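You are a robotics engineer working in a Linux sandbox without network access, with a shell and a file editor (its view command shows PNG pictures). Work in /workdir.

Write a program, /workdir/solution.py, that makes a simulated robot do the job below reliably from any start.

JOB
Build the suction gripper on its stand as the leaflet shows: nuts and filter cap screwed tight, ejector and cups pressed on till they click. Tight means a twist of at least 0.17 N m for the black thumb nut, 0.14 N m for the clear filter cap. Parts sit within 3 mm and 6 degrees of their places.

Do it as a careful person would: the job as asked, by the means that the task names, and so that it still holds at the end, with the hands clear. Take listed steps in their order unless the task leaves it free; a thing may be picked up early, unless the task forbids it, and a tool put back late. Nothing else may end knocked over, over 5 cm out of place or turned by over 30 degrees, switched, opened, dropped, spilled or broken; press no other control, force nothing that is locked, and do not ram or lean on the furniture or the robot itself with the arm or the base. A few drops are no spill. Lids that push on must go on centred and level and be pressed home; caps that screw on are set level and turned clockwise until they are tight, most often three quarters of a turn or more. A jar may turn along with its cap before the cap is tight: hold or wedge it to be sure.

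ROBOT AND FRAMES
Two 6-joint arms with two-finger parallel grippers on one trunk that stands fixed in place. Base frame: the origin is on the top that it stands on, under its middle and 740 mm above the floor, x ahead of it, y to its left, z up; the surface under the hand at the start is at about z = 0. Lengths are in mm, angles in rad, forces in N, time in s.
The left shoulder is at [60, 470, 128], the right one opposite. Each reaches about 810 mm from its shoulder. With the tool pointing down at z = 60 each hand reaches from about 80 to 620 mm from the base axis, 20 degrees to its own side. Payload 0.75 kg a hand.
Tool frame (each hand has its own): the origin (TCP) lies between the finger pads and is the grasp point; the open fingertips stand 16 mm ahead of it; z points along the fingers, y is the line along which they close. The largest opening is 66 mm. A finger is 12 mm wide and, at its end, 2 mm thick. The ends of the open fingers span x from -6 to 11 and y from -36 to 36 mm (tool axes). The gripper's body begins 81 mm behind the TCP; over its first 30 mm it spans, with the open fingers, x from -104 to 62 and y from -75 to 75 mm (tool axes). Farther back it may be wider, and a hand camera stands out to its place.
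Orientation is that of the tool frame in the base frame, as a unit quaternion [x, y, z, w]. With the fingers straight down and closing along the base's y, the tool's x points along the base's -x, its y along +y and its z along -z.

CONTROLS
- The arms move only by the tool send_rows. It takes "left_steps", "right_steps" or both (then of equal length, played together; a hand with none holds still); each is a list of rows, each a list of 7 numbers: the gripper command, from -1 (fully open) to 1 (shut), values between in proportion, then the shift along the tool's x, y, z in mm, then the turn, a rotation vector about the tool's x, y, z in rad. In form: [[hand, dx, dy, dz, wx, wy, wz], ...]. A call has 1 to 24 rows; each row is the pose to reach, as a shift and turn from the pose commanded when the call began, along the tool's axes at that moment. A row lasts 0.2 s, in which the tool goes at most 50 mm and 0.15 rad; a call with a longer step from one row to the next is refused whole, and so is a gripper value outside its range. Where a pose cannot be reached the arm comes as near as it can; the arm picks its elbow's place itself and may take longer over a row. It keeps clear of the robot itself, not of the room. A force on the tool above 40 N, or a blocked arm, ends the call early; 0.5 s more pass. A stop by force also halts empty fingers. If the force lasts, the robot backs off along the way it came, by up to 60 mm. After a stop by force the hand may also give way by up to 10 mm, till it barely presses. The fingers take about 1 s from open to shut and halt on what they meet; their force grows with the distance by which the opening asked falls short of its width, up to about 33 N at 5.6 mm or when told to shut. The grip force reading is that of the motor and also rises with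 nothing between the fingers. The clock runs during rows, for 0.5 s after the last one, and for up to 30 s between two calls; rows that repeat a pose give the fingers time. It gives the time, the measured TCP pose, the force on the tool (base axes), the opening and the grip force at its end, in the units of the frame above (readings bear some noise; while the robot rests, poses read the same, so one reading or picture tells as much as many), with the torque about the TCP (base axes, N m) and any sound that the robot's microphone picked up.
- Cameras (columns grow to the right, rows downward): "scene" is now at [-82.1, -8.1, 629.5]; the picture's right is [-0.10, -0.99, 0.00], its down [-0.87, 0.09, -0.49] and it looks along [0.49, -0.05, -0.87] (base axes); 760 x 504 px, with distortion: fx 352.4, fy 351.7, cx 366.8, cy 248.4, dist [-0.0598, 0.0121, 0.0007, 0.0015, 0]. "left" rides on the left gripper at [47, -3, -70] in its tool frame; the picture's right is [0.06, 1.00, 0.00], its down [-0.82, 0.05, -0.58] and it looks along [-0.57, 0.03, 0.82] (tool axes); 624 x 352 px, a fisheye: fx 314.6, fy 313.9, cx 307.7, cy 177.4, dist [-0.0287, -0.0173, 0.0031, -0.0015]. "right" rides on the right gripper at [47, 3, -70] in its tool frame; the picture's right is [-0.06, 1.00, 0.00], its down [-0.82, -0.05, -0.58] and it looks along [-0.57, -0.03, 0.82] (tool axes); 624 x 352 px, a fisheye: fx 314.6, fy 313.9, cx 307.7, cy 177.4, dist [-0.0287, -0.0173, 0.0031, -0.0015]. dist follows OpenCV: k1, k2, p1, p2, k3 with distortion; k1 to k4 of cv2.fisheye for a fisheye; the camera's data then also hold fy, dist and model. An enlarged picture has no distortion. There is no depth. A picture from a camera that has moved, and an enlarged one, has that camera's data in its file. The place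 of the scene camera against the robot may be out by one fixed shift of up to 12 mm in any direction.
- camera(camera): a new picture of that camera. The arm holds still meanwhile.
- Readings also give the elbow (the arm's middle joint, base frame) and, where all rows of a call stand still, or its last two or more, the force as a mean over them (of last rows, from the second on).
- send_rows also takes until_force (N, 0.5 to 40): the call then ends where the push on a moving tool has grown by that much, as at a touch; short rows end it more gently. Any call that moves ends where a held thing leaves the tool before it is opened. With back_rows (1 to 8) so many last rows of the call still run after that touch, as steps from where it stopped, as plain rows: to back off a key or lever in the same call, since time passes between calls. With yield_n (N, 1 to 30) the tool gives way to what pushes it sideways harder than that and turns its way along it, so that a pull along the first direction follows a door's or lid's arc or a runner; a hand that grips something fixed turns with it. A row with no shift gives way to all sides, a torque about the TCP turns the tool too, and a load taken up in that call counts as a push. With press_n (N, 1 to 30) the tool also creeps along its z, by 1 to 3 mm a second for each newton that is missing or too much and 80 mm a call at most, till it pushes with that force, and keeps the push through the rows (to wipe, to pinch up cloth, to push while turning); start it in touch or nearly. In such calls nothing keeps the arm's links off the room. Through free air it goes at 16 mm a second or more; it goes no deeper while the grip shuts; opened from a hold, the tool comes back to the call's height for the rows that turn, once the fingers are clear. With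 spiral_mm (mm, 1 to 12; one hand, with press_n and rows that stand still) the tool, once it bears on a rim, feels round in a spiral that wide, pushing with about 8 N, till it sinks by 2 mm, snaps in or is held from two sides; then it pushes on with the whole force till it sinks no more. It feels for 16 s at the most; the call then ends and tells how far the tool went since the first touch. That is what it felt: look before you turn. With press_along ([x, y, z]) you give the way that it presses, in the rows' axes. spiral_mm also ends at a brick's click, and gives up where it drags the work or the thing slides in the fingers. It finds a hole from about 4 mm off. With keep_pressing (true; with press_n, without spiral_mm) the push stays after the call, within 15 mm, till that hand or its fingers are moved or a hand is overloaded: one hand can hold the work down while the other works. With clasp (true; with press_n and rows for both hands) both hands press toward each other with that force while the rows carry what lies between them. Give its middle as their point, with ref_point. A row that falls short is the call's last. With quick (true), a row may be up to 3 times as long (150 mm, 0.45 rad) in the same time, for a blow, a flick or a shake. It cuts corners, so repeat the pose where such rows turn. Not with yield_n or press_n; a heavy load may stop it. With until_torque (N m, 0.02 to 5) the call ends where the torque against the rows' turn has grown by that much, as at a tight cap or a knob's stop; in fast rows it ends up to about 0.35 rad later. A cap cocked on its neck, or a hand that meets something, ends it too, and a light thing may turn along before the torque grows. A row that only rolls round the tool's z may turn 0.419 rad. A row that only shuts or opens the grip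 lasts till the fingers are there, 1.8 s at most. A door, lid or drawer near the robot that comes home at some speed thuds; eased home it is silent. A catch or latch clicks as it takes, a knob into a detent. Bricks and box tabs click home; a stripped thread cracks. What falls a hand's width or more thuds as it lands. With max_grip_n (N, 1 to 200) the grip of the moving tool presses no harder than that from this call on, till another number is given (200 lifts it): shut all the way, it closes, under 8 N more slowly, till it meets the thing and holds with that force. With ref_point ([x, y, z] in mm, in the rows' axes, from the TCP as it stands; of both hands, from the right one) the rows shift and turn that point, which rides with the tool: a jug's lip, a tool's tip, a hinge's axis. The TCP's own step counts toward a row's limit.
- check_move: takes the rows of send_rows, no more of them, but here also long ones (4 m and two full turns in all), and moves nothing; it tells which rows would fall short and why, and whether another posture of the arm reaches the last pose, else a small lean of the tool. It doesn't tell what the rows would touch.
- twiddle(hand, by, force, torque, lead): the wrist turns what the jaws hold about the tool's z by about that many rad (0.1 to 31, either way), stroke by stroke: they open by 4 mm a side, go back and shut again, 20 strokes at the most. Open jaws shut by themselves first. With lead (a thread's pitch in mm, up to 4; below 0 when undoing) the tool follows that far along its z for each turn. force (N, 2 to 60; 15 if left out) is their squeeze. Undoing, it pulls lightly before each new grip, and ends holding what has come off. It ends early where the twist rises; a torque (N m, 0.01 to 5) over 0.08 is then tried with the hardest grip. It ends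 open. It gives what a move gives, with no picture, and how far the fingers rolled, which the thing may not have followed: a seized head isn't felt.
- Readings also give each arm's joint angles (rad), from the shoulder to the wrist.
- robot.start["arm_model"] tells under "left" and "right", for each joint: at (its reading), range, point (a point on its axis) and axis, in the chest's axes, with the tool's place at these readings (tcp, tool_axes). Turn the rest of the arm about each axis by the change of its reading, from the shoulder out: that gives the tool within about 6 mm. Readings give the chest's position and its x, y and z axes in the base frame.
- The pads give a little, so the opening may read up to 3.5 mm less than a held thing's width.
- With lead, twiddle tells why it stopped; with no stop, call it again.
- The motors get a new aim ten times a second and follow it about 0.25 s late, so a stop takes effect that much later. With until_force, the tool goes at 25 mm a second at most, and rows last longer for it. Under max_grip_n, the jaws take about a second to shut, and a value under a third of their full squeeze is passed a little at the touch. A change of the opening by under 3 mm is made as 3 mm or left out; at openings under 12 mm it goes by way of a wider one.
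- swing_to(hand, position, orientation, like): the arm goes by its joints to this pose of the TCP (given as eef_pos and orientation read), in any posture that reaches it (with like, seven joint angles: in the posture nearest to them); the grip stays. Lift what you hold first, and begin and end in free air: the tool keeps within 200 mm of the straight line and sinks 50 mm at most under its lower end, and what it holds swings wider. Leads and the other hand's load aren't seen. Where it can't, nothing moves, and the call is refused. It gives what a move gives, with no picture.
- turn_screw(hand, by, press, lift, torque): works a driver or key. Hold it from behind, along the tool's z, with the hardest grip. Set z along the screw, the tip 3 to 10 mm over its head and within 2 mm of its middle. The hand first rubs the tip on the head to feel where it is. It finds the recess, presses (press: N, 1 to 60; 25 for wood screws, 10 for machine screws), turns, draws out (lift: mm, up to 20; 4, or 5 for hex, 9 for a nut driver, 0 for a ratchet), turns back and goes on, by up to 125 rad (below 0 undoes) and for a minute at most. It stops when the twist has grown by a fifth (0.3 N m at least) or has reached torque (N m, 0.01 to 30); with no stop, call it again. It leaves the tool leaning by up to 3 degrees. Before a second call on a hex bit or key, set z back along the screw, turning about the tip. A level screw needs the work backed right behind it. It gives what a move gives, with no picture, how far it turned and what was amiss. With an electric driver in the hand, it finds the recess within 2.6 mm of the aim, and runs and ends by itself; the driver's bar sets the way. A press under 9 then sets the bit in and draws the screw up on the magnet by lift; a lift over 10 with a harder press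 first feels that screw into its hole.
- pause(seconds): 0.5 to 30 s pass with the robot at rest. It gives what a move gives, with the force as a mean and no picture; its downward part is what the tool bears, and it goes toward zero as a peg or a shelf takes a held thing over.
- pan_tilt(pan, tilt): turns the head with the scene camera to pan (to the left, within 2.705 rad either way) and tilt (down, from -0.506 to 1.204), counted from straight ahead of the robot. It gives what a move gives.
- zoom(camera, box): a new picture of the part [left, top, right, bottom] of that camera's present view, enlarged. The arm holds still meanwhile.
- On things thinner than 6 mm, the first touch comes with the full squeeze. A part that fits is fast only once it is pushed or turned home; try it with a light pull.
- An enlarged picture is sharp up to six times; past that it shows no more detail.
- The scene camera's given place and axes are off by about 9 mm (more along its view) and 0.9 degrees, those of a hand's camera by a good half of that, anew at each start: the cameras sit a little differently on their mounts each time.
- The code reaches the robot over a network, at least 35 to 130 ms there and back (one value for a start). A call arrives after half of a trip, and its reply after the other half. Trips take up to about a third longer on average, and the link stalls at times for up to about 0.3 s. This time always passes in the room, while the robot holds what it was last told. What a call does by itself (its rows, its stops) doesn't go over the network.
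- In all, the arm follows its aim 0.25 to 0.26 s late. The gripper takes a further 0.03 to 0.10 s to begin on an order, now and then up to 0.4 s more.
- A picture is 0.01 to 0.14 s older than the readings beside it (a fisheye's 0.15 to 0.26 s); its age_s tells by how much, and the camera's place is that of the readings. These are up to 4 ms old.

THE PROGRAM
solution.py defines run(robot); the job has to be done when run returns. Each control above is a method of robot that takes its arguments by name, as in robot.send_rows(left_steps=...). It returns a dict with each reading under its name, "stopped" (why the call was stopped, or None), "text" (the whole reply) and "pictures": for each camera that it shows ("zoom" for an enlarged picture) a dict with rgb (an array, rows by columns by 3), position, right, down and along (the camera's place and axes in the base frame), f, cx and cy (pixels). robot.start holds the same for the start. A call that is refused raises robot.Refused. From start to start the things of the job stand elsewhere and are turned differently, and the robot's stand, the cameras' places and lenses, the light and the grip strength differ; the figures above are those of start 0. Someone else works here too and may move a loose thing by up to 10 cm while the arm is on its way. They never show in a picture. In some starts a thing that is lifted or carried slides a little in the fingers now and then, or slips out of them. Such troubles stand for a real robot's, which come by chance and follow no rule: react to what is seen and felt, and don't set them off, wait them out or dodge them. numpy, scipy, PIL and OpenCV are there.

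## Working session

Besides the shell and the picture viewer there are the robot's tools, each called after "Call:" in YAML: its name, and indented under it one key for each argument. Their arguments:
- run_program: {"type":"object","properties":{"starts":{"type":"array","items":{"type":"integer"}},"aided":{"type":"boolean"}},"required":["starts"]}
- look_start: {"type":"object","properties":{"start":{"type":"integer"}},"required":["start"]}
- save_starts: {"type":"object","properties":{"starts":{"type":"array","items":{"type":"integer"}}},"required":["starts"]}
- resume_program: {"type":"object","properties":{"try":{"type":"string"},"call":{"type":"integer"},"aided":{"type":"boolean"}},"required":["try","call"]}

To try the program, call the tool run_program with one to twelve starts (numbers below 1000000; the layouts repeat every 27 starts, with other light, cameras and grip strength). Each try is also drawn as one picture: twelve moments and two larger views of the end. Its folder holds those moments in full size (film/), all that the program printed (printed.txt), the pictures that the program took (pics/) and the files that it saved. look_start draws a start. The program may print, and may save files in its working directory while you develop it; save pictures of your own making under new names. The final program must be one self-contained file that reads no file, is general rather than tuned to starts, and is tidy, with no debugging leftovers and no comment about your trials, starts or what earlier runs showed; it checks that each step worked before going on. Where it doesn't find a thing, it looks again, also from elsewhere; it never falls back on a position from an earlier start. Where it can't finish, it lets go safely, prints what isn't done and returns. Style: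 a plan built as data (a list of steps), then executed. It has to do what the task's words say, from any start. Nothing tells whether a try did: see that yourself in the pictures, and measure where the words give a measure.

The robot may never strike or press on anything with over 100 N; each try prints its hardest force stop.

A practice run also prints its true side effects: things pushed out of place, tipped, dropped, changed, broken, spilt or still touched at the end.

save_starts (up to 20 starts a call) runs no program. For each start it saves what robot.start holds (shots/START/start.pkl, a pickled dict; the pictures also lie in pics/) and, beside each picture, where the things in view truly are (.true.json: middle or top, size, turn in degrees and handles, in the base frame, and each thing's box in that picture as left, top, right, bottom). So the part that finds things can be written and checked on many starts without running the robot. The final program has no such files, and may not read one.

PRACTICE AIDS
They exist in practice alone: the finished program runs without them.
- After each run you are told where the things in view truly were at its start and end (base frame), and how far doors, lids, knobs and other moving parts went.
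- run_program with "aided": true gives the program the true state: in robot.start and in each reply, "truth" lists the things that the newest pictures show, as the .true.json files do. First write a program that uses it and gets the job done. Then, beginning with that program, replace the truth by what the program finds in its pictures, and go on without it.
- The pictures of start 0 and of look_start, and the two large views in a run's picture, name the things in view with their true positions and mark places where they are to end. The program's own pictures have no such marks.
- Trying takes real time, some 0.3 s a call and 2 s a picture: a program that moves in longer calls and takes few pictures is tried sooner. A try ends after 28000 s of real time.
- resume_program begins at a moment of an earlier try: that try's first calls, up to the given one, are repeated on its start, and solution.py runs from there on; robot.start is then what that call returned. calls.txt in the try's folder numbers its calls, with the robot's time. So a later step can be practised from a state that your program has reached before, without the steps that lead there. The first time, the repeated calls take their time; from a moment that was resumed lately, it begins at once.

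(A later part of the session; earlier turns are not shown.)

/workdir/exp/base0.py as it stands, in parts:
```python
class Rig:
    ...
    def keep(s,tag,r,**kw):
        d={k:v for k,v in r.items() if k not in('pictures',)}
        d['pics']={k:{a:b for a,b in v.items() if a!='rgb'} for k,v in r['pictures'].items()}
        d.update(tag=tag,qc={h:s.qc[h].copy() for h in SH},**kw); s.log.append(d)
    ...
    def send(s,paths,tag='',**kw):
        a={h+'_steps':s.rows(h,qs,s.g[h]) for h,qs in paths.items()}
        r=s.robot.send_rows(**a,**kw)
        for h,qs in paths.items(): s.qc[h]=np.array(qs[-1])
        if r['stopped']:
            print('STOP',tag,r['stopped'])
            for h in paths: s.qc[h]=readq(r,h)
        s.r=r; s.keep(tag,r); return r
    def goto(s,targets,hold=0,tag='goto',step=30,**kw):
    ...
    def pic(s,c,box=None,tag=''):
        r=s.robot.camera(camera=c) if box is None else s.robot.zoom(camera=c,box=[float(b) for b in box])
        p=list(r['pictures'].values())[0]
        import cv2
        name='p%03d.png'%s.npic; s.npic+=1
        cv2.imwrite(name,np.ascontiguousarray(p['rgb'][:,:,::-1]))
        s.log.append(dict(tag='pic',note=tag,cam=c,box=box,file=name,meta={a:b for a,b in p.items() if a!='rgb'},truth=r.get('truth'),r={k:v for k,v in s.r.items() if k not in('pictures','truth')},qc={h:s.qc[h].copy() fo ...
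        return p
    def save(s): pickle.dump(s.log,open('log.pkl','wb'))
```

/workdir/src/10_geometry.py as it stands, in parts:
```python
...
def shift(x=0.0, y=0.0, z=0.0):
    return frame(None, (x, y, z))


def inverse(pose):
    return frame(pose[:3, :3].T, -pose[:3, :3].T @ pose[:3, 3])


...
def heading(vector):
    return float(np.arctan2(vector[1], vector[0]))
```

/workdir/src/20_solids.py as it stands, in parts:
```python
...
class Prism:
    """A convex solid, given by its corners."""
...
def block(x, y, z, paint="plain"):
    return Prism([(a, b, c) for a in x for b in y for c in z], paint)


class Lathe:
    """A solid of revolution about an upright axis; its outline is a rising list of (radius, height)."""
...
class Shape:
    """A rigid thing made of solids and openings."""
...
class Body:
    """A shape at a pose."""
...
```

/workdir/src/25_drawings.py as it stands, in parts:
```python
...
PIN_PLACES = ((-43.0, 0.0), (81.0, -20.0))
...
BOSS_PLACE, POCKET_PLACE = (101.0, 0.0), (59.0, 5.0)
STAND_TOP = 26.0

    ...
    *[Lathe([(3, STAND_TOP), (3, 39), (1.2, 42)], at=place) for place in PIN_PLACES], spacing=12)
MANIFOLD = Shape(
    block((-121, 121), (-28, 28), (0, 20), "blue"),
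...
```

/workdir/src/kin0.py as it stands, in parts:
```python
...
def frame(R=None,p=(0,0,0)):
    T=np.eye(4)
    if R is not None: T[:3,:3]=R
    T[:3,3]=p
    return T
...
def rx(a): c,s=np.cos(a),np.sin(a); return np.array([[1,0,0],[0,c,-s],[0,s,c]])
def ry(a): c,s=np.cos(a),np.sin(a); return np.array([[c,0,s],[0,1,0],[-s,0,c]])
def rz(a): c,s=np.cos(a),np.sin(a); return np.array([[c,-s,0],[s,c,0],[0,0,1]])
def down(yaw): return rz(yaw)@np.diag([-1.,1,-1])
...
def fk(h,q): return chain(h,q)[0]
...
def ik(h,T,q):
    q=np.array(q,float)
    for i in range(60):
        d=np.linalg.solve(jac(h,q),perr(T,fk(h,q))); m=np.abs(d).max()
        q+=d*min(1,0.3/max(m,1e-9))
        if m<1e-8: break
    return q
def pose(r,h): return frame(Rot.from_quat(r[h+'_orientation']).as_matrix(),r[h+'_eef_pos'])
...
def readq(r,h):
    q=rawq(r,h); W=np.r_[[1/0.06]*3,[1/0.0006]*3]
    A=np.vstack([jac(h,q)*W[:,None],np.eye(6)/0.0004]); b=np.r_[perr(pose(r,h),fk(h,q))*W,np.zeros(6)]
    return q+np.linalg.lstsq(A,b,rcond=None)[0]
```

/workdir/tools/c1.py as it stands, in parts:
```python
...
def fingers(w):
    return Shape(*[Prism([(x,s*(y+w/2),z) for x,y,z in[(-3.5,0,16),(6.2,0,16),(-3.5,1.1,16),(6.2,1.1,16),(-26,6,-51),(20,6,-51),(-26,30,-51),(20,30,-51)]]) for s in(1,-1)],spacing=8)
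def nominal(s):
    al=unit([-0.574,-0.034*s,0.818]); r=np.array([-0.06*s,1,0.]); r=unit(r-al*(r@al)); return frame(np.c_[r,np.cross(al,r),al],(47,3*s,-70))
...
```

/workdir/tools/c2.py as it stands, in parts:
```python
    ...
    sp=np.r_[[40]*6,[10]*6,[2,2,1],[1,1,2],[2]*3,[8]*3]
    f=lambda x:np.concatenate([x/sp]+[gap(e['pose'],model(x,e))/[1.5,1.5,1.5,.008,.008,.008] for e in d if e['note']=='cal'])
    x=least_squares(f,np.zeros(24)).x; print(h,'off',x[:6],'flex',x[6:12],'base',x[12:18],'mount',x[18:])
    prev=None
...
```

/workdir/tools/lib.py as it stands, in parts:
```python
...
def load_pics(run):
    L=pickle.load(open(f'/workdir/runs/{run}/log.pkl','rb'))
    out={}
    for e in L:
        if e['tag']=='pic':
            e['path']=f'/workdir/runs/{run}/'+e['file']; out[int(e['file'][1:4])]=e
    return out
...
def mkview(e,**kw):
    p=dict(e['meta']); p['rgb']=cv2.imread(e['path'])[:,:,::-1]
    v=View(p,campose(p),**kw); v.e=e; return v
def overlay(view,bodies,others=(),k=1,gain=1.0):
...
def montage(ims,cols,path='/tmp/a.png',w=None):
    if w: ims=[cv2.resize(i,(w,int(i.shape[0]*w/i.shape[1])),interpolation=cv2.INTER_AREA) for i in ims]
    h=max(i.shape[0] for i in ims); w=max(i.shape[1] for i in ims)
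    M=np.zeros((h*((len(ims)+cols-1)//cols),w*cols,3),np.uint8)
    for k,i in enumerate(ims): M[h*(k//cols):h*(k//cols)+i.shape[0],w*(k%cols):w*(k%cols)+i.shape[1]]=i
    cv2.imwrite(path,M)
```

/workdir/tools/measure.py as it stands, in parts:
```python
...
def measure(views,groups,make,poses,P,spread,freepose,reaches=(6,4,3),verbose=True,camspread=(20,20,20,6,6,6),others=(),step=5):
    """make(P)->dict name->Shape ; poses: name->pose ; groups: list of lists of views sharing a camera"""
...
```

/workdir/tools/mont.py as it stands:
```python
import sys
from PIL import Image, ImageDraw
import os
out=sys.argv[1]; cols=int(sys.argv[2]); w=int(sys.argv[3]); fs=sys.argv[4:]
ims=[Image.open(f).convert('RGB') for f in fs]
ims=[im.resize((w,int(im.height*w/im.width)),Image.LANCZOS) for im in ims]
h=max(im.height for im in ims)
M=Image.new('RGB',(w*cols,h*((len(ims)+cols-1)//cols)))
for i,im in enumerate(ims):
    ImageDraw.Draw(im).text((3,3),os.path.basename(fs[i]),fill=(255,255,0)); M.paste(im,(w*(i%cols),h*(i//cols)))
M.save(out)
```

```bash
cd /workdir; cat > tools/m7.py <<'EOF'
__name__='x'
exec(open('/workdir/tools/c1.py').read())
D=pickle.load(open('/workdir/tools/c1.pkl','rb')); sp,poses,_=pickle.load(open('/workdir/tools/m2.pkl','rb'))
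def bev(x,y,z,c):
    pts=[]
    for a,sa in zip(x,(1,-1)):
        for b,sb in zip(y,(1,-1)):
            for h,sh in zip(z,(1,-1)): pts+=[(a,b+sb*c,h+sh*c),(a+sa*c,b,h+sh*c),(a+sa*c,b+sb*c,h)]
    return Prism(pts)
def make(p):
    T=p['T']; c=p['c']
    pin=lambda x,y:Lathe([(3,T),(3,p['pt']-2.8),(1.3,p['pt'])],at=(x,y))
    sta=Shape(bev((p['x0'],p['x1']),(-p['W'],p['W']),(0,p['B']),p['c2']),bev((p['a0'],p['a1']),(-p['w'],p['w']),(p['B']-1,T),c),bev((p['b0'],p['b1']),(p['v0'],p['v1']),(p['B']-1,T),c),
       block((p['t0'],p['t1']),(-p['tw'],p['tw']),(0,p['th'])),pin(-43,0),pin(81,-20),spacing=60)
    return dict(man=MANIFOLD,kee=KEEPER,sta=sta,ft=LONG_TRAY,pt=WIDE_TRAY)
P=dict(T=26,c=0.7,c2=0.8,pt=42.3,x0=-107,x1=107,W=45,B=10,a0=-93,a1=-23,w=24,b0=48,b1=97,v0=-28,v1=24,t0=-130,t1=130,tw=13,th=3)
E=load_pics('009_start0'); S=[mkview(E[i]) for i in range(1,9)]
for v in S: v.pose=sp
V=[]
for h,s,dm,ids in(('left',-1,(0,-2.5,4.2),(27,30,33,35,38,29)),('right',1,(0.4,-1.8,4),(22,24,25,29,30,34,36,40,38))):
    for e in D[h]:
        if e['i'] in ids:
            v=mkview(e['e']); v.pose=e['pose']; v.covers=[Body(fingers(63),v.pose@inverse(shift(*dm)@nominal(s)))]; V.append(v)
B=measure(S+V,[S]+[[v] for v in V],make,poses,P,{'*':2,'c':.3,'c2':.3},dict(sta=(3,3,0.01,0.01,0.01,2),ft=(3,3,0.01,0.01,0.01,2),pt=(3,3,0.01,0.01,0.01,2),kee=(0.3,0.3,0.2,0.01,0.01,.3)),reaches=(8,6,4,3,2))
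print({n:(p[:3,3].round(1),round(heading(p[:3,0])/DEGREE,1)) for n,p in poses.items()})
montage([overlay(v,list(B.values())) for v in(S[4],S[5],V[-1],V[3])],2,w=760)
pickle.dump((S[0].pose,poses,P),open('/workdir/tools/m2.pkl','wb'))
EOF
time python tools/m7.py
```

```text
T=27.02(0.04), c=0.01(0.02), c2=0.08(0.02), pt=42.51(0.11), x0=-108.04(0.04), x1=106.99(0.04), W=45.01(0.02), B=10.61(0.04), a0=-93.01(0.04), a1=-22.94(0.04), w=23.92(0.02), b0=47.00(0.04), b1=97.01(0.04), v0=-26.87(0.03), v1=24.03(0.04), t0=-130.55(0.06), t1=130.24(0.08), tw=12.88(0.03), th=2.23(0.07)
rms ['0.34/95%', '0.20/98%', '0.30/87%', '0.31/99%', '0.31/83%', '0.33/87%', '0.26/99%', '0.22/99%', '0.32/92%', '0.36/92%', '0.36/92%', '0.35/92%', '0.36/90%', '0.34/93%', '0.33/88%', '0.32/86%', '0.31/95%', '0.31/94%', '0.30/94%', '0.30/86%', '0.32/90%', '0.35/84%', '0.36/84%']
{'man': (array([228. , 283.1,  -0. ]), -70.0), 'kee': (array([372.3, 336.6,  12.2]), -95.3), 'sta': (array([295.6,  28.4,   0. ]), -90.0), 'ft': (array([ 380.9, -260.6,   -0. ]), -89.9), 'pt': (array([ 260.9, -260.8,    0. ]), -89.9)}
real	0m14.728s
user	0m16.161s
sys	0m0.208s
```

View /tmp/a.png

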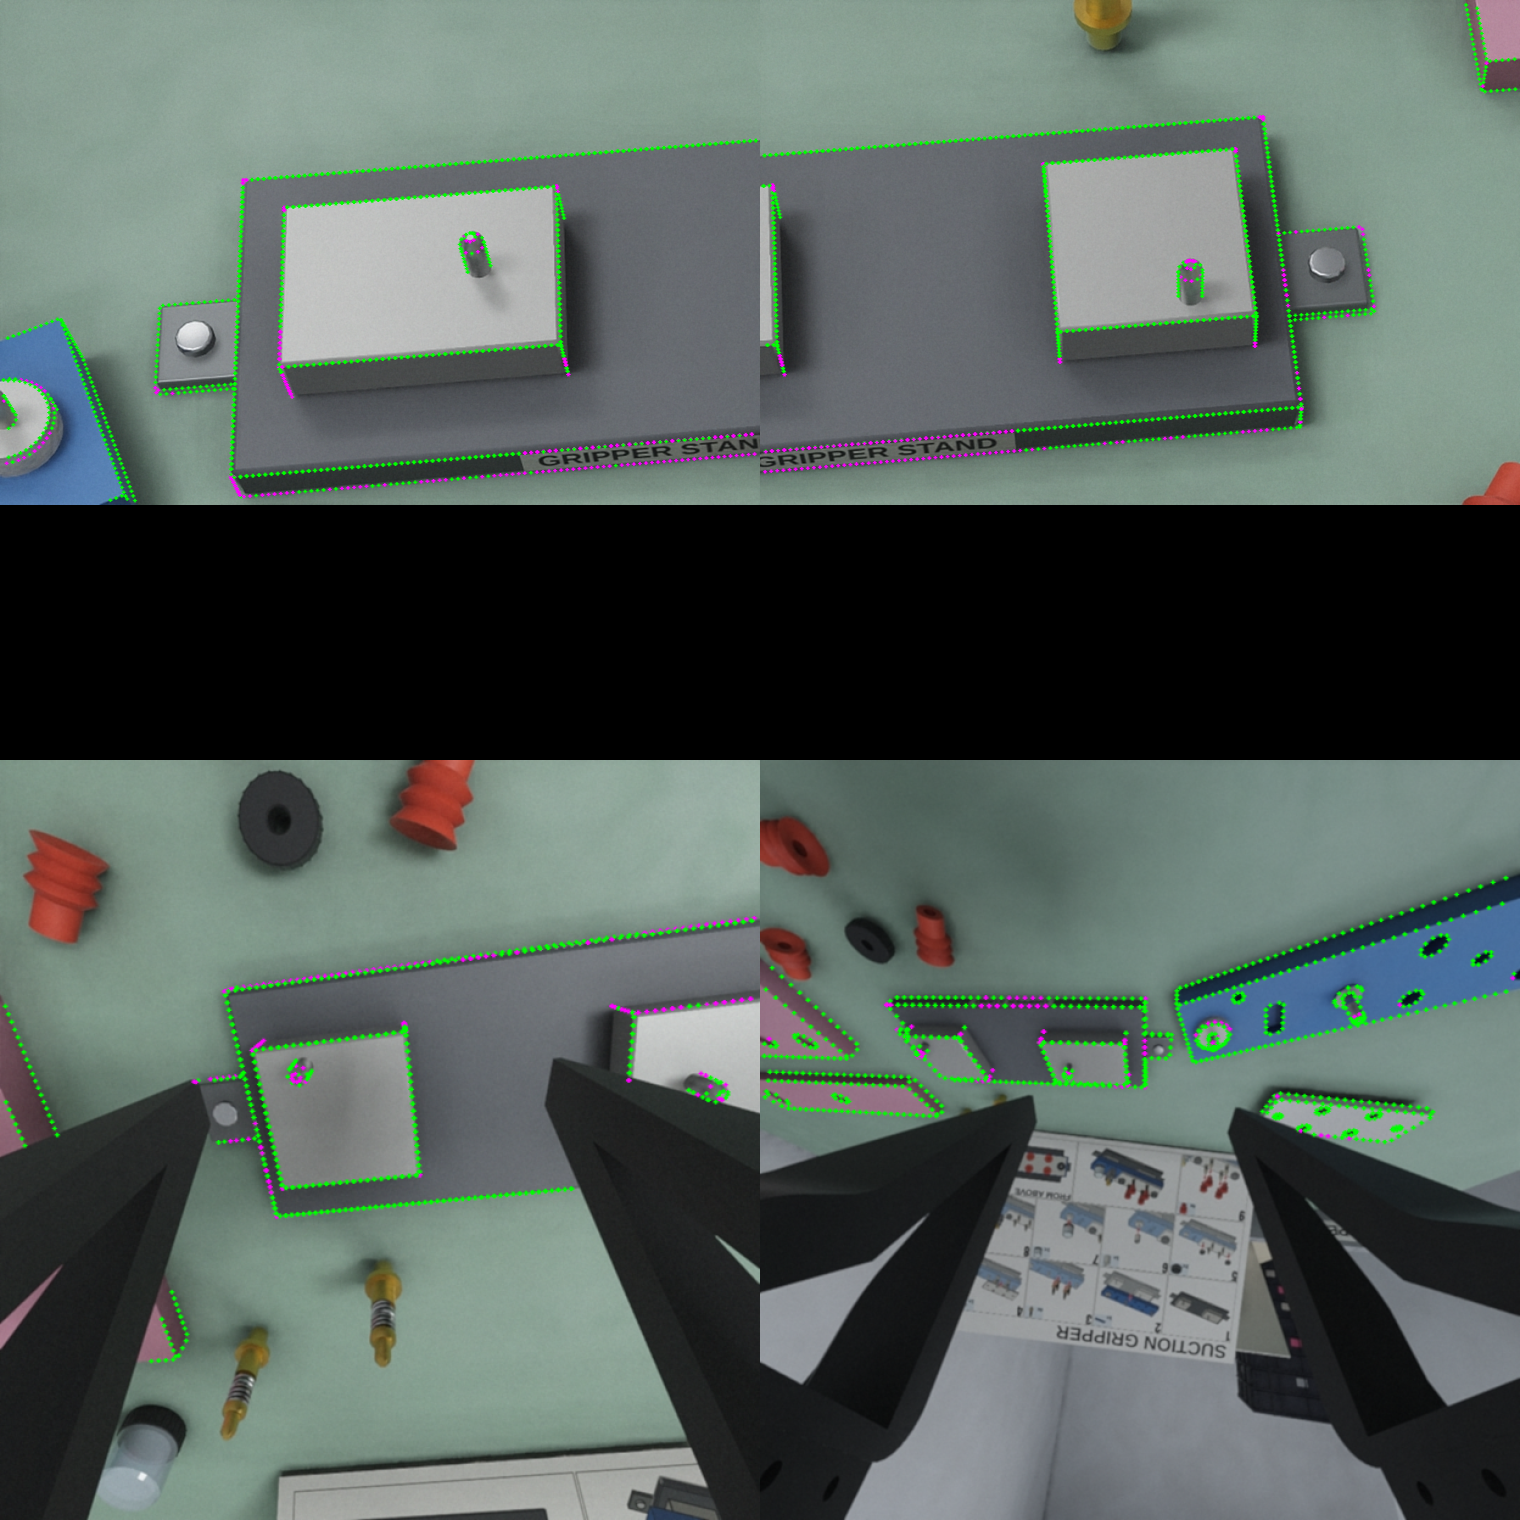

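```bash
cd /workdir; sed -i "s/^P=dict(T=26.*/P=dict(T=28,c=float(sys.argv[1]),c2=float(sys.argv[2]),pt=43.5,x0=-108,x1=107,W=45,B=12,a0=-93,a1=-23,w=24,b0=47,b1=97,v0=-27,v1=24,t0=-131,t1=130,tw=13,th=3)/; s/'c':.3,'c2':.3/'c':0,'c2':0/; s/reaches=(8,6,4,3,2)/reaches=(3,3,2,2,2)/; s/^pickle.dump.*//" tools/m7.py; (python tools/m7.py 0.6 1.0 & python tools/m7.py 1 1.5; wait) | cut -c1-420; python - <<'EOF'
import cv2,numpy as np
a=cv2.imread('/workdir/runs/010_start0/p015.png'); b=cv2.imread('/workdir/runs/009_start0/p005.png')
cv2.imwrite('/tmp/a.png',np.hstack([cv2.resize(a[60:360,90:390],None,fx=2.5,fy=2.5,interpolation=cv2.INTER_CUBIC),cv2.resize(b[315:503,140:328],(750,750),interpolation=cv2.INTER_CUBIC)]))
EOF
```

```text
T=28.11(0.05), pt=42.92(0.10), x0=-108.14(0.04), x1=106.98(0.04), W=45.20(0.01), B=12.11(0.04), a0=-93.10(0.05), a1=-22.98(0.04), w=24.10(0.02), b0=46.91(0.04), b1=97.02(0.04), v0=-27.06(0.04), v1=24.15(0.04), t0=-130.58(0.06), t1=130.16(0.08), tw=12.88(0.03), th=2.29(0.07)
rms ['0.34/95%', '0.20/98%', '0.29/92%', '0.31/99%', '0.45/93%', '0.43/91%', '0.25/99%', '0.21/99%', '0.32/89%', '0.37/88%', '0.36/90%', '0.35/90%', '0.36/91%', '0.37/91%', '0.31/87%', '0.32/88%', '0.33/95%', '0.33/96%', '0.33/95%', '0.32/88%', '0.31/90%', '0.41/84%', '0.42/85%']
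{'man': (array([228. , 283.1,  -0. ]), -70.0), 'kee': (array([372.3, 336.6,  12.2]), -95.3), 'sta': (array([295.6,  28.3,   0. ]), -90.0), 'ft': (array([ 380.9, -260.6,   -0. ]), -89.9), 'pt': (array([ 260.8, -260.8,    0. ]), -90.0)}
T=27.91(0.05), pt=42.89(0.10), x0=-107.84(0.04), x1=106.61(0.04), W=44.77(0.01), B=12.27(0.04), a0=-92.95(0.05), a1=-22.97(0.04), w=23.97(0.02), b0=46.92(0.04), b1=96.96(0.04), v0=-27.06(0.04), v1=23.99(0.04), t0=-130.52(0.06), t1=130.13(0.08), tw=12.85(0.03), th=2.45(0.07)
rms ['0.32/96%', '0.20/98%', '0.31/92%', '0.31/99%', '0.39/86%', '0.42/82%', '0.25/99%', '0.22/99%', '0.33/90%', '0.38/90%', '0.35/92%', '0.37/92%', '0.35/93%', '0.37/93%', '0.30/89%', '0.34/90%', '0.32/95%', '0.33/96%', '0.32/95%', '0.30/90%', '0.31/92%', '0.40/83%', '0.40/84%']
{'man': (array([228. , 283.1,  -0. ]), -70.0), 'kee': (array([372.3, 336.6,  12.3]), -95.3), 'sta': (array([295.5,  28.4,  -0. ]), -90.0), 'ft': (array([ 380.9, -260.6,   -0. ]), -89.9), 'pt': (array([ 260.8, -260.7,    0. ]), -90.0)}
```

View /tmp/a.png

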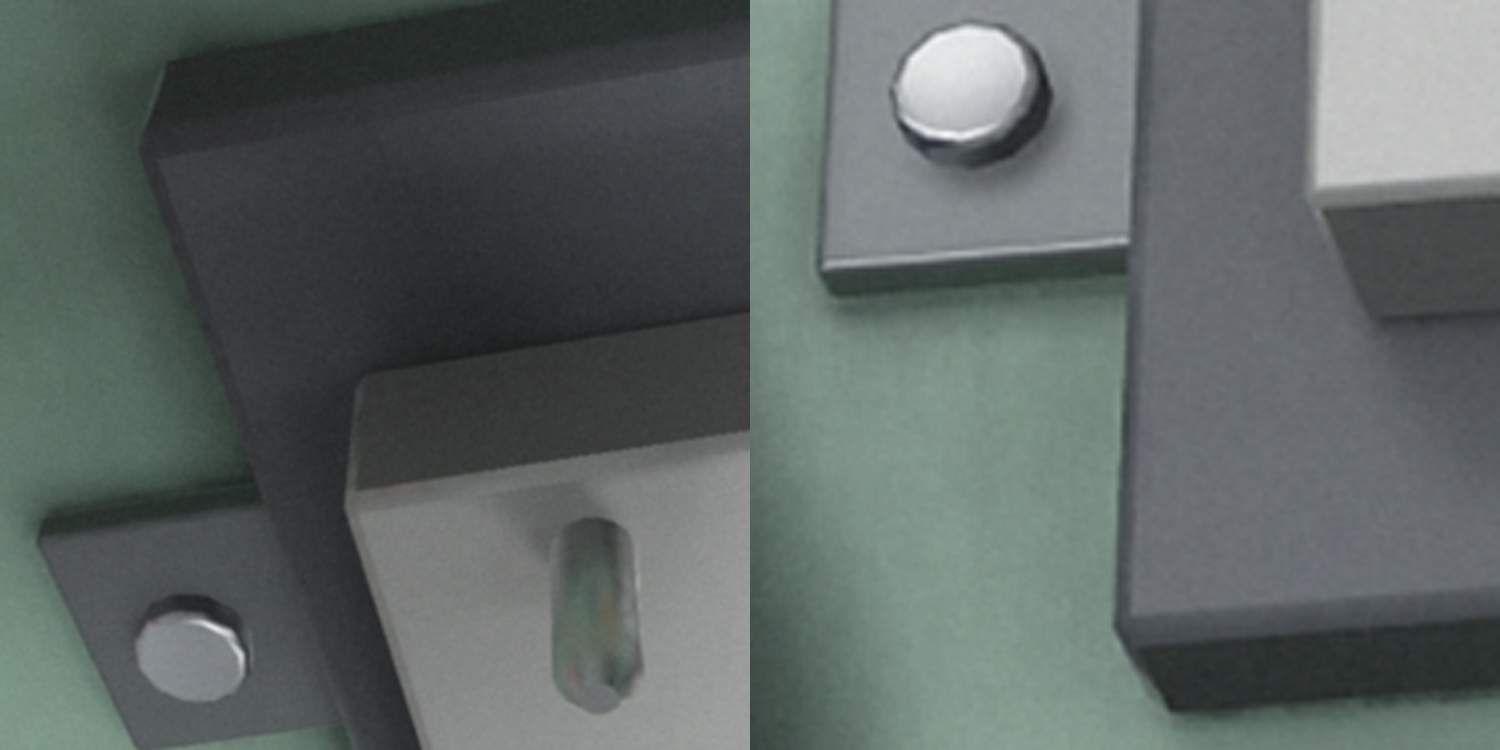

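```bash
cd /workdir; python - <<'EOF'
p='/workdir/src/25_drawings.py'; s=open(p).read()
a=s.index('STAND_TOP = '); b=s.index('MANIFOLD = ')
s=s[:a]+'''STAND_TOP = 28.0

STAND = Shape(
    block((-108, 107), (-45, 45), (0, 10.6), "grey"),
    block((-93, -23), (-24, 24), (10.6, 27), "light"),
    block((47, 97), (-27, 24), (10.6, 27), "light"),
    block((-130.6, 130.2), (-13, 13), (0, 2.3), "grey"),
    *[Lathe([(3, 27), (3, 40.2), (1.3, 43)], at=place) for place in PIN_PLACES], spacing=12)
'''+s[b:]
open(p,'w').write(s)
EOF
python tools/c1.py >/dev/null; sed -i "s/if e\['note'\]=='cal' or e\['i'\]%2==0: print.*/if e['note']=='cal' or e['i']%4==0: print(e['i'],(g*[1,1,1,57,57,57]).round(1),end=' | ')/; s/for e in d if e\['note'\]=='cal'\])/for e in d if e['note']=='cal' or e['i']%8==0],)/; s/least_squares(f,np.zeros(24))/least_squares(f,np.zeros(24),loss='cauchy')/" tools/c2.py; python tools/c2.py | tr -s ' '
```

```text
left off [-34.35 3.08 0.39 101.4 -33.08 -1.69] flex [ 0. 0.24 0.26 -0.93 -1.32 0.06] base [-5.4 -5.62 0.04 0.08 -0.08 0.22] mount [ 2.19 -0.07 -0.85 -0.67 2.09 -0.07]
25 [-0.2 0.3 -0.3 -0.1 -0.1 -0. ] | 26 [ 0. -0.3 -0.1 0.1 -0. 0.1] | 27 [-0. -0.5 0.2 0.1 -0.1 -0. ] | 28 [-0.7 0.4 4.2 0.3 0.3 0.2] | 29 [-0.2 -0.2 0. -0.1 -0.5 -0.1] | 30 [ 0.4 -0.1 -0.4 -0.1 -0.1 -0. ] | 31 [ 4.6 10.2 1.8 -3. 1.5 -0.6] | 32 [-0.1 0.2 -0.3 -0.1 -0.1 -0.1] | 33 [-0.5 -0.4 -0.2 0. -0.1 -0. ] | 34 [ 0.2 -2.3 2. 0.3 0.2 0.3] | 35 [ 0.6 0.4 -0.2 -0.2 0.1 0. ] | 36 [-0.6 0.5 -0.4 0. 0. -0. ] | 37 [-0. -0.2 0. 0. -0.1 0. ] | 38 [ 0.3 0. -0.2 -0. 0. 0.1] | right off [-29.49 -12.68 4.59 39.65 37.13 69.44] flex [ 0. 0.78 0.98 0.59 -1.44 -0.05] base [ 0.86 -2.41 -0.07 0.13 0.13 17.61] mount [ 1.84 0.09 -0.56 -7.97 -2.04 0.69]
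20 [-1.1 4.4 -1.5 -0. -0.5 0.2] | 21 [ 1.1 0.4 0. -0.1 0.1 0. ] | 22 [-0.1 0.7 0.8 -0. 0.1 -0.1] | 23 [-0.7 -0.2 -0.6 -0. -0.1 0.2] | 24 [-0.3 -0.1 0. 0.1 -0.1 -0.1] | 25 [ 0.5 -0. 0.1 -0. 0.1 -0.1] | 26 [-0.6 -0.8 -0. 0.1 -0.1 0.2] | 27 [-0. -0.3 -0.1 0. -0. -0. ] | 28 [-0.4 -0.1 0.4 0. 0.1 0. ] | 29 [ 0.1 0. 0. -0. -0. -0. ] | 30 [ 0.7 -0. 0.1 0. 0.1 -0. ] | 31 [ 0.3 -0.7 -1.1 0.2 0. 0.1] | 32 [ 0.5 0.2 0.1 -0.1 -0. 0.1] | 33 [-0.4 -0.6 0.2 -0. -0.1 0. ] | 34 [-0.2 0.1 -0.2 0. -0.1 -0. ] | 35 [-0. 0. 0.2 0. -0.1 0. ] | 36 [ 0.1 -0.4 0.4 0.1 0.1 0. ] | 37 [ 0.2 -0.1 0. 0. 0.1 0. ] | 40 [ 0.4 0.1 0. -0.1 0.2 -0.1] | 44 [-0.1 0.2 0.1 -0.1 0. -0.1] | 48 [-0.2 0.1 -0.2 -0.1 -0. -0. ] | 52 [ 0.3 0.1 0.2 -0. 0.1 -0.1] | 56 [ 0.3 0.1 0.1 -0. 0.2 -0.1] | 60 [-0. 0.1 -0. -0.1 0.1 -0.1] | 64 [ 0.5 0.3 0. 0. 0.1 -0.2] | 68 [-0.1 0.2 0. -0.1 0.1 -0.2] | 
```

```bash
cd /workdir; cat > exp/e7.py <<'EOF'
def tilted(yaw,tilt,roll=0): return down(np.radians(yaw))@ry(np.radians(tilt))@rx(np.radians(roll))
BAND=np.array([5.5,12,10,4.5,4,5])/1000
def run(robot):
    R=Rig(robot); rng=np.random.default_rng(1)
    def swing(h):
        T=fk(h,R.qc[h]); r=robot.swing_to(hand=h,position=T[:3,3].tolist(),orientation=Rot.from_matrix(T[:3,:3]).as_quat().tolist(),like=list(R.r[h+'_joint angles'])); R.r=r; R.keep('swing',r)
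    try:
        R.goto({'right':frame(down(0),[380,-440,250]),'left':frame(down(0),[380,470,250])},hold=2)
        swing('left'); swing('right')
        for pan,tilt in((0,1.0),(-0.9,0.9),(0.9,0.9)):
            robot.pan_tilt(pan=pan,tilt=tilt); R.pic('scene',[0,0,760,504],'pan')
        robot.pan_tilt(pan=0,tilt=1.0)
        # hand outline
        R.goto({'right':frame(down(0),[250,-200,200])})
        for Rt,p in((rz(np.pi/2)@tilted(0,-80)@rz(np.pi/2),[200,-20,200]),(rz(np.pi/2)@tilted(0,-80),[200,-20,200]),(tilted(90,0),[220,-80,120])):
            R.goto({'right':frame(Rt,p)},hold=2); R.pic('scene',[250,100,670,380],'hand')
        R.goto({'right':frame(tilted(0,0),[270,-60,130])},hold=2)
        for mode in range(4):
          for rep in range(2):
            T=frame(tilted(0,0),np.array([270,-60,130])+rng.uniform(-20,20,3)); q=ik('right',T,R.qc['right']); aim=q.copy()
            up=ik('right',frame(T[:3,:3],T[:3,3]+[0,0,15]),q)-q
            back=np.where(up<0,-1,1)*np.maximum(np.abs(up),3.5*BAND)
            for k in range(6):
                if mode==0: path=[aim+back]*2+[aim+back*s for s in(0.75,0.5,0.25,0)]
                elif mode==1: path=[aim+back]*2+[aim+back*s for s in np.linspace(0.9,0,10)]+[aim]*4
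                elif mode==2: A=BAND*[1,1,-1,1,1,1]; path=[aim+A*a*(-1)**(i//2) for i,a in enumerate(np.repeat([3,2.5,2,1.6,1.3,1,0.7],2))]+[aim]
                else: path=[aim]*3
                r=R.send({'right':path},'rep'); R.log[-1].update(mode=mode,k=k,goal=q)
                e=q-readq(r,'right'); aim=aim+e*(1 if k==0 else 0.6)
            d=ik('right',frame(T[:3,:3],T[:3,3]-[0,0,10]),q)-q
            for s in(0.5,1): r=R.send({'right':[aim+d*(s-0.25),aim+d*s]},'rep'); R.log[-1].update(mode=mode,k=10,goal=q+d*s)
    finally: R.save()
EOF
cat src/kin0.py exp/base0.py exp/e7.py > solution.py
```

```text
(no output)
```

Call:
run_program:
  starts: [0,4,9]

```text
start 0: the program crashed; ended at 39 s after 27 calls; force stops 0; side effects: none; picture: runs/011_start0/film.png
truly, at the start (base frame, mm): blue manifold middle [228.0, 283.0, 23.0], turned -70.0 degrees; keeper plate middle [372.0, 337.0, 16.0], turned -95.0 degrees; white filter middle [394.0, -463.0, 11.0], turned 176.0 degrees; brass plunger middle [378.0, -38.0, 28.0], turned 132.0 degrees; brass plunger middle [69.0, -18.0, 28.0], turned -166.0 degrees; brass plunger middle [410.0, -103.0, 28.0], turned -139.0 degrees; brass plunger middle [275.0, -398.0, 28.0], turned -137.0 degrees; black thumb nut middle [186.0, -165.0, 8.0], turned 23.0 degrees; black thumb nut middle [204.0, -49.0, 8.0], turned 32.0 degrees; clear filter cap middle [470.0, -174.0, 18.0], turned 10.0 degrees; vacuum ejector middle [95.0, -278.0, 9.0], turned -141.0 degrees; red suction cup middle [201.0, -1.0, 10.0], turned 153.0 degrees; red suction cup middle [331.0, -416.0, 10.0], turned 6.0 degrees; red suction cup middle [213.0, -123.0, 10.0], turned -35.0 degrees; red suction cup middle [159.0,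 -59.0, 10.0], turned -91.0 degrees; keeper rest middle [372.0, 337.0, 6.0], turned -95.0 degrees
truly, at the end (base frame, mm): blue manifold middle [228.0, 283.0, 23.0], turned -70.0 degrees; keeper plate middle [372.0, 337.0, 16.0], turned -95.0 degrees; white filter middle [394.0, -463.0, 11.0], turned 176.0 degrees; brass plunger middle [378.0, -38.0, 28.0], turned 132.0 degrees; brass plunger middle [69.0, -18.0, 28.0], turned -166.0 degrees; brass plunger middle [410.0, -103.0, 28.0], turned -139.0 degrees; brass plunger middle [275.0, -398.0, 28.0], turned -137.0 degrees; black thumb nut middle [186.0, -165.0, 8.0], turned 23.0 degrees; black thumb nut middle [204.0, -49.0, 8.0], turned 32.0 degrees; clear filter cap middle [470.0, -174.0, 18.0], turned 10.0 degrees; vacuum ejector middle [95.0, -278.0, 9.0], turned -141.0 degrees; red suction cup middle [201.0, -1.0, 10.0], turned 153.0 degrees; red suction cup middle [331.0, -416.0, 10.0], turned 6.0 degrees; red suction cup middle [213.0, -123.0, 10.0], turned -35.0 degrees; red suction cup middle [159.0, -59.0, 10.0], turned -91.0 degrees; plunger holder middle [260.0, -260.0, 9.0], turned -90.0 degrees
Traceback (most recent call last):
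  File "solution.py", line 113, in run
    r=R.send({'right':path},'rep'); R.log[-1].update(mode=mode,k=k,goal=q)
  File "solution.py", line 59, in send
    r=s.robot.send_rows(**a,**kw)
Refused: row 1 steps farther than a row can; nothing moved

start 4: the program crashed; ended at 39 s after 27 calls; force stops 0; side effects: none; picture: runs/011_start4/film.png
truly, at the start (base frame, mm): blue manifold middle [6.0, 293.0, 23.0], turned -12.0 degrees; keeper plate middle [286.0, 254.0, 16.0], turned -98.0 degrees; white filter middle [112.0, -12.0, 11.0], turned 108.0 degrees; brass plunger middle [400.0, -214.0, 28.0], turned 48.0 degrees; brass plunger middle [41.0, -127.0, 28.0], turned -128.0 degrees; brass plunger middle [-47.0, -129.0, 28.0], turned -140.0 degrees; brass plunger middle [487.0, -175.0, 28.0], turned -180.0 degrees; black thumb nut middle [96.0, -92.0, 8.0], turned 123.0 degrees; black thumb nut middle [277.0, 71.0, 8.0], turned -161.0 degrees; clear filter cap middle [342.0, -326.0, 18.0], turned -40.0 degrees; vacuum ejector middle [250.0, -455.0, 9.0], turned -179.0 degrees; red suction cup middle [123.0, 117.0, 14.0], turned -150.0 degrees; red suction cup middle [339.0, -419.0, 10.0], turned -180.0 degrees; red suction cup middle [259.0, 8.0, 10.0], turned -68.0 degrees; red suction cup middle [223.0, -222.0, 10.0], turned 112.0 degrees; keeper rest middle [286.0, 254.0, 6.0], turned -98.0 degrees
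truly, at the end (base frame, mm): blue manifold middle [6.0, 293.0, 23.0], turned -12.0 degrees; keeper plate middle [286.0, 254.0, 16.0], turned -98.0 degrees; white filter middle [112.0, -12.0, 11.0], turned 108.0 degrees; brass plunger middle [400.0, -214.0, 28.0], turned 48.0 degrees; brass plunger middle [41.0, -127.0, 28.0], turned -128.0 degrees; brass plunger middle [-47.0, -129.0, 28.0], turned -140.0 degrees; brass plunger middle [487.0, -175.0, 28.0], turned -180.0 degrees; black thumb nut middle [96.0, -92.0, 8.0], turned 123.0 degrees; black thumb nut middle [277.0, 71.0, 8.0], turned -161.0 degrees; clear filter cap middle [342.0, -326.0, 18.0], turned -40.0 degrees; vacuum ejector middle [250.0, -455.0, 9.0], turned -179.0 degrees; red suction cup middle [123.0, 117.0, 14.0], turned -150.0 degrees; red suction cup middle [339.0, -419.0, 10.0], turned -180.0 degrees; red suction cup middle [259.0, 8.0, 10.0], turned -68.0 degrees; red suction cup middle [223.0, -222.0, 10.0], turned 112.0 degrees; fittings holder middle [280.0, -260.0, 7.0], turned -90.0 degrees
Traceback (most recent call last):
  File "solution.py", line 113, in run
    r=R.send({'right':path},'rep'); R.log[-1].update(mode=mode,k=k,goal=q)
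  File "solution.py", line 59, in send
    r=s.robot.send_rows(**a,**kw)
Refused: row 1 steps farther than a row can; nothing moved

start 9: the program crashed; ended at 40 s after 27 calls; force stops 0; side effects: none; picture: runs/011_start9/film.png
truly, at the start (base frame, mm): blue manifold middle [124.0, 278.0, 23.0], turned 171.0 degrees; keeper plate middle [324.0, 278.0, 16.0], turned -88.0 degrees; white filter middle [350.0, -95.0, 11.0], turned -20.0 degrees; brass plunger middle [164.0, 161.0, 28.0], turned 124.0 degrees; brass plunger middle [81.0, -268.0, 28.0], turned 102.0 degrees; brass plunger middle [489.0, -204.0, 28.0], turned 31.0 degrees; brass plunger middle [444.0, -206.0, 28.0], turned -112.0 degrees; black thumb nut middle [175.0, -19.0, 8.0], turned -64.0 degrees; black thumb nut middle [351.0, -417.0, 8.0], turned 167.0 degrees; clear filter cap middle [324.0, -22.0, 18.0], turned -137.0 degrees; vacuum ejector middle [517.0, -313.0, 9.0], turned -44.0 degrees; red suction cup middle [108.0, 42.0, 10.0], turned -177.0 degrees; red suction cup middle [262.0, -336.0, 10.0], turned 148.0 degrees; red suction cup middle [319.0, -185.0, 24.0], turned 103.0 degrees; red suction cup middle [200.0, -117.0, 10.0], turned 62.0 degrees; fittings holder middle [330.0, -260.0, 7.0], turned -90.0 degrees
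truly, at the end (base frame, mm): blue manifold middle [124.0, 278.0, 23.0], turned 171.0 degrees; keeper plate middle [324.0, 278.0, 16.0], turned -88.0 degrees; white filter middle [350.0, -95.0, 11.0], turned -20.0 degrees; brass plunger middle [164.0, 161.0, 28.0], turned 124.0 degrees; brass plunger middle [81.0, -268.0, 28.0], turned 102.0 degrees; black thumb nut middle [175.0, -19.0, 8.0], turned -64.0 degrees; black thumb nut middle [351.0, -417.0, 8.0], turned 167.0 degrees; clear filter cap middle [324.0, -22.0, 18.0], turned -137.0 degrees; vacuum ejector middle [517.0, -313.0, 9.0], turned -44.0 degrees; red suction cup middle [108.0, 42.0, 10.0], turned -177.0 degrees; red suction cup middle [262.0, -336.0, 10.0], turned 148.0 degrees; red suction cup middle [319.0, -185.0, 24.0], turned 103.0 degrees; red suction cup middle [200.0, -117.0, 10.0], turned 62.0 degrees; fittings holder middle [330.0, -260.0, 7.0], turned -90.0 degrees; leaflet middle [514.0, 94.0, 133.0], turned -85.0 degrees; plunger holder middle [190.0, -287.0, 9.0], turned -81.0 degrees
Traceback (most recent call last):
  File "solution.py", line 113, in run
    r=R.send({'right':path},'rep'); R.log[-1].update(mode=mode,k=k,goal=q)
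  File "solution.py", line 59, in send
    r=s.robot.send_rows(**a,**kw)
Refused: row 1 steps farther than a row can; nothing moved
```

```bash
cd /workdir; python tools/mont.py /tmp/a.png 3 630 runs/011_start0/p00[0-5].png runs/011_start4/p00[0-2].png runs/011_start9/p00[0-2].png; python - <<'EOF'
import re
s=open('/workdir/exp/e7.py').read()
a=s.index("        for pan,tilt"); b=s.index("        R.goto({'right':frame(tilted(0,0),[270,-60,130])}")
s=s[:a]+s[b:]
s=s.replace("            up=ik(","            R.goto({'right':T}); up=ik(")
open('/workdir/exp/e8.py','w').write(s)
EOF
cat src/kin0.py exp/base0.py exp/e8.py > solution.py
```

```text
(no output)
```

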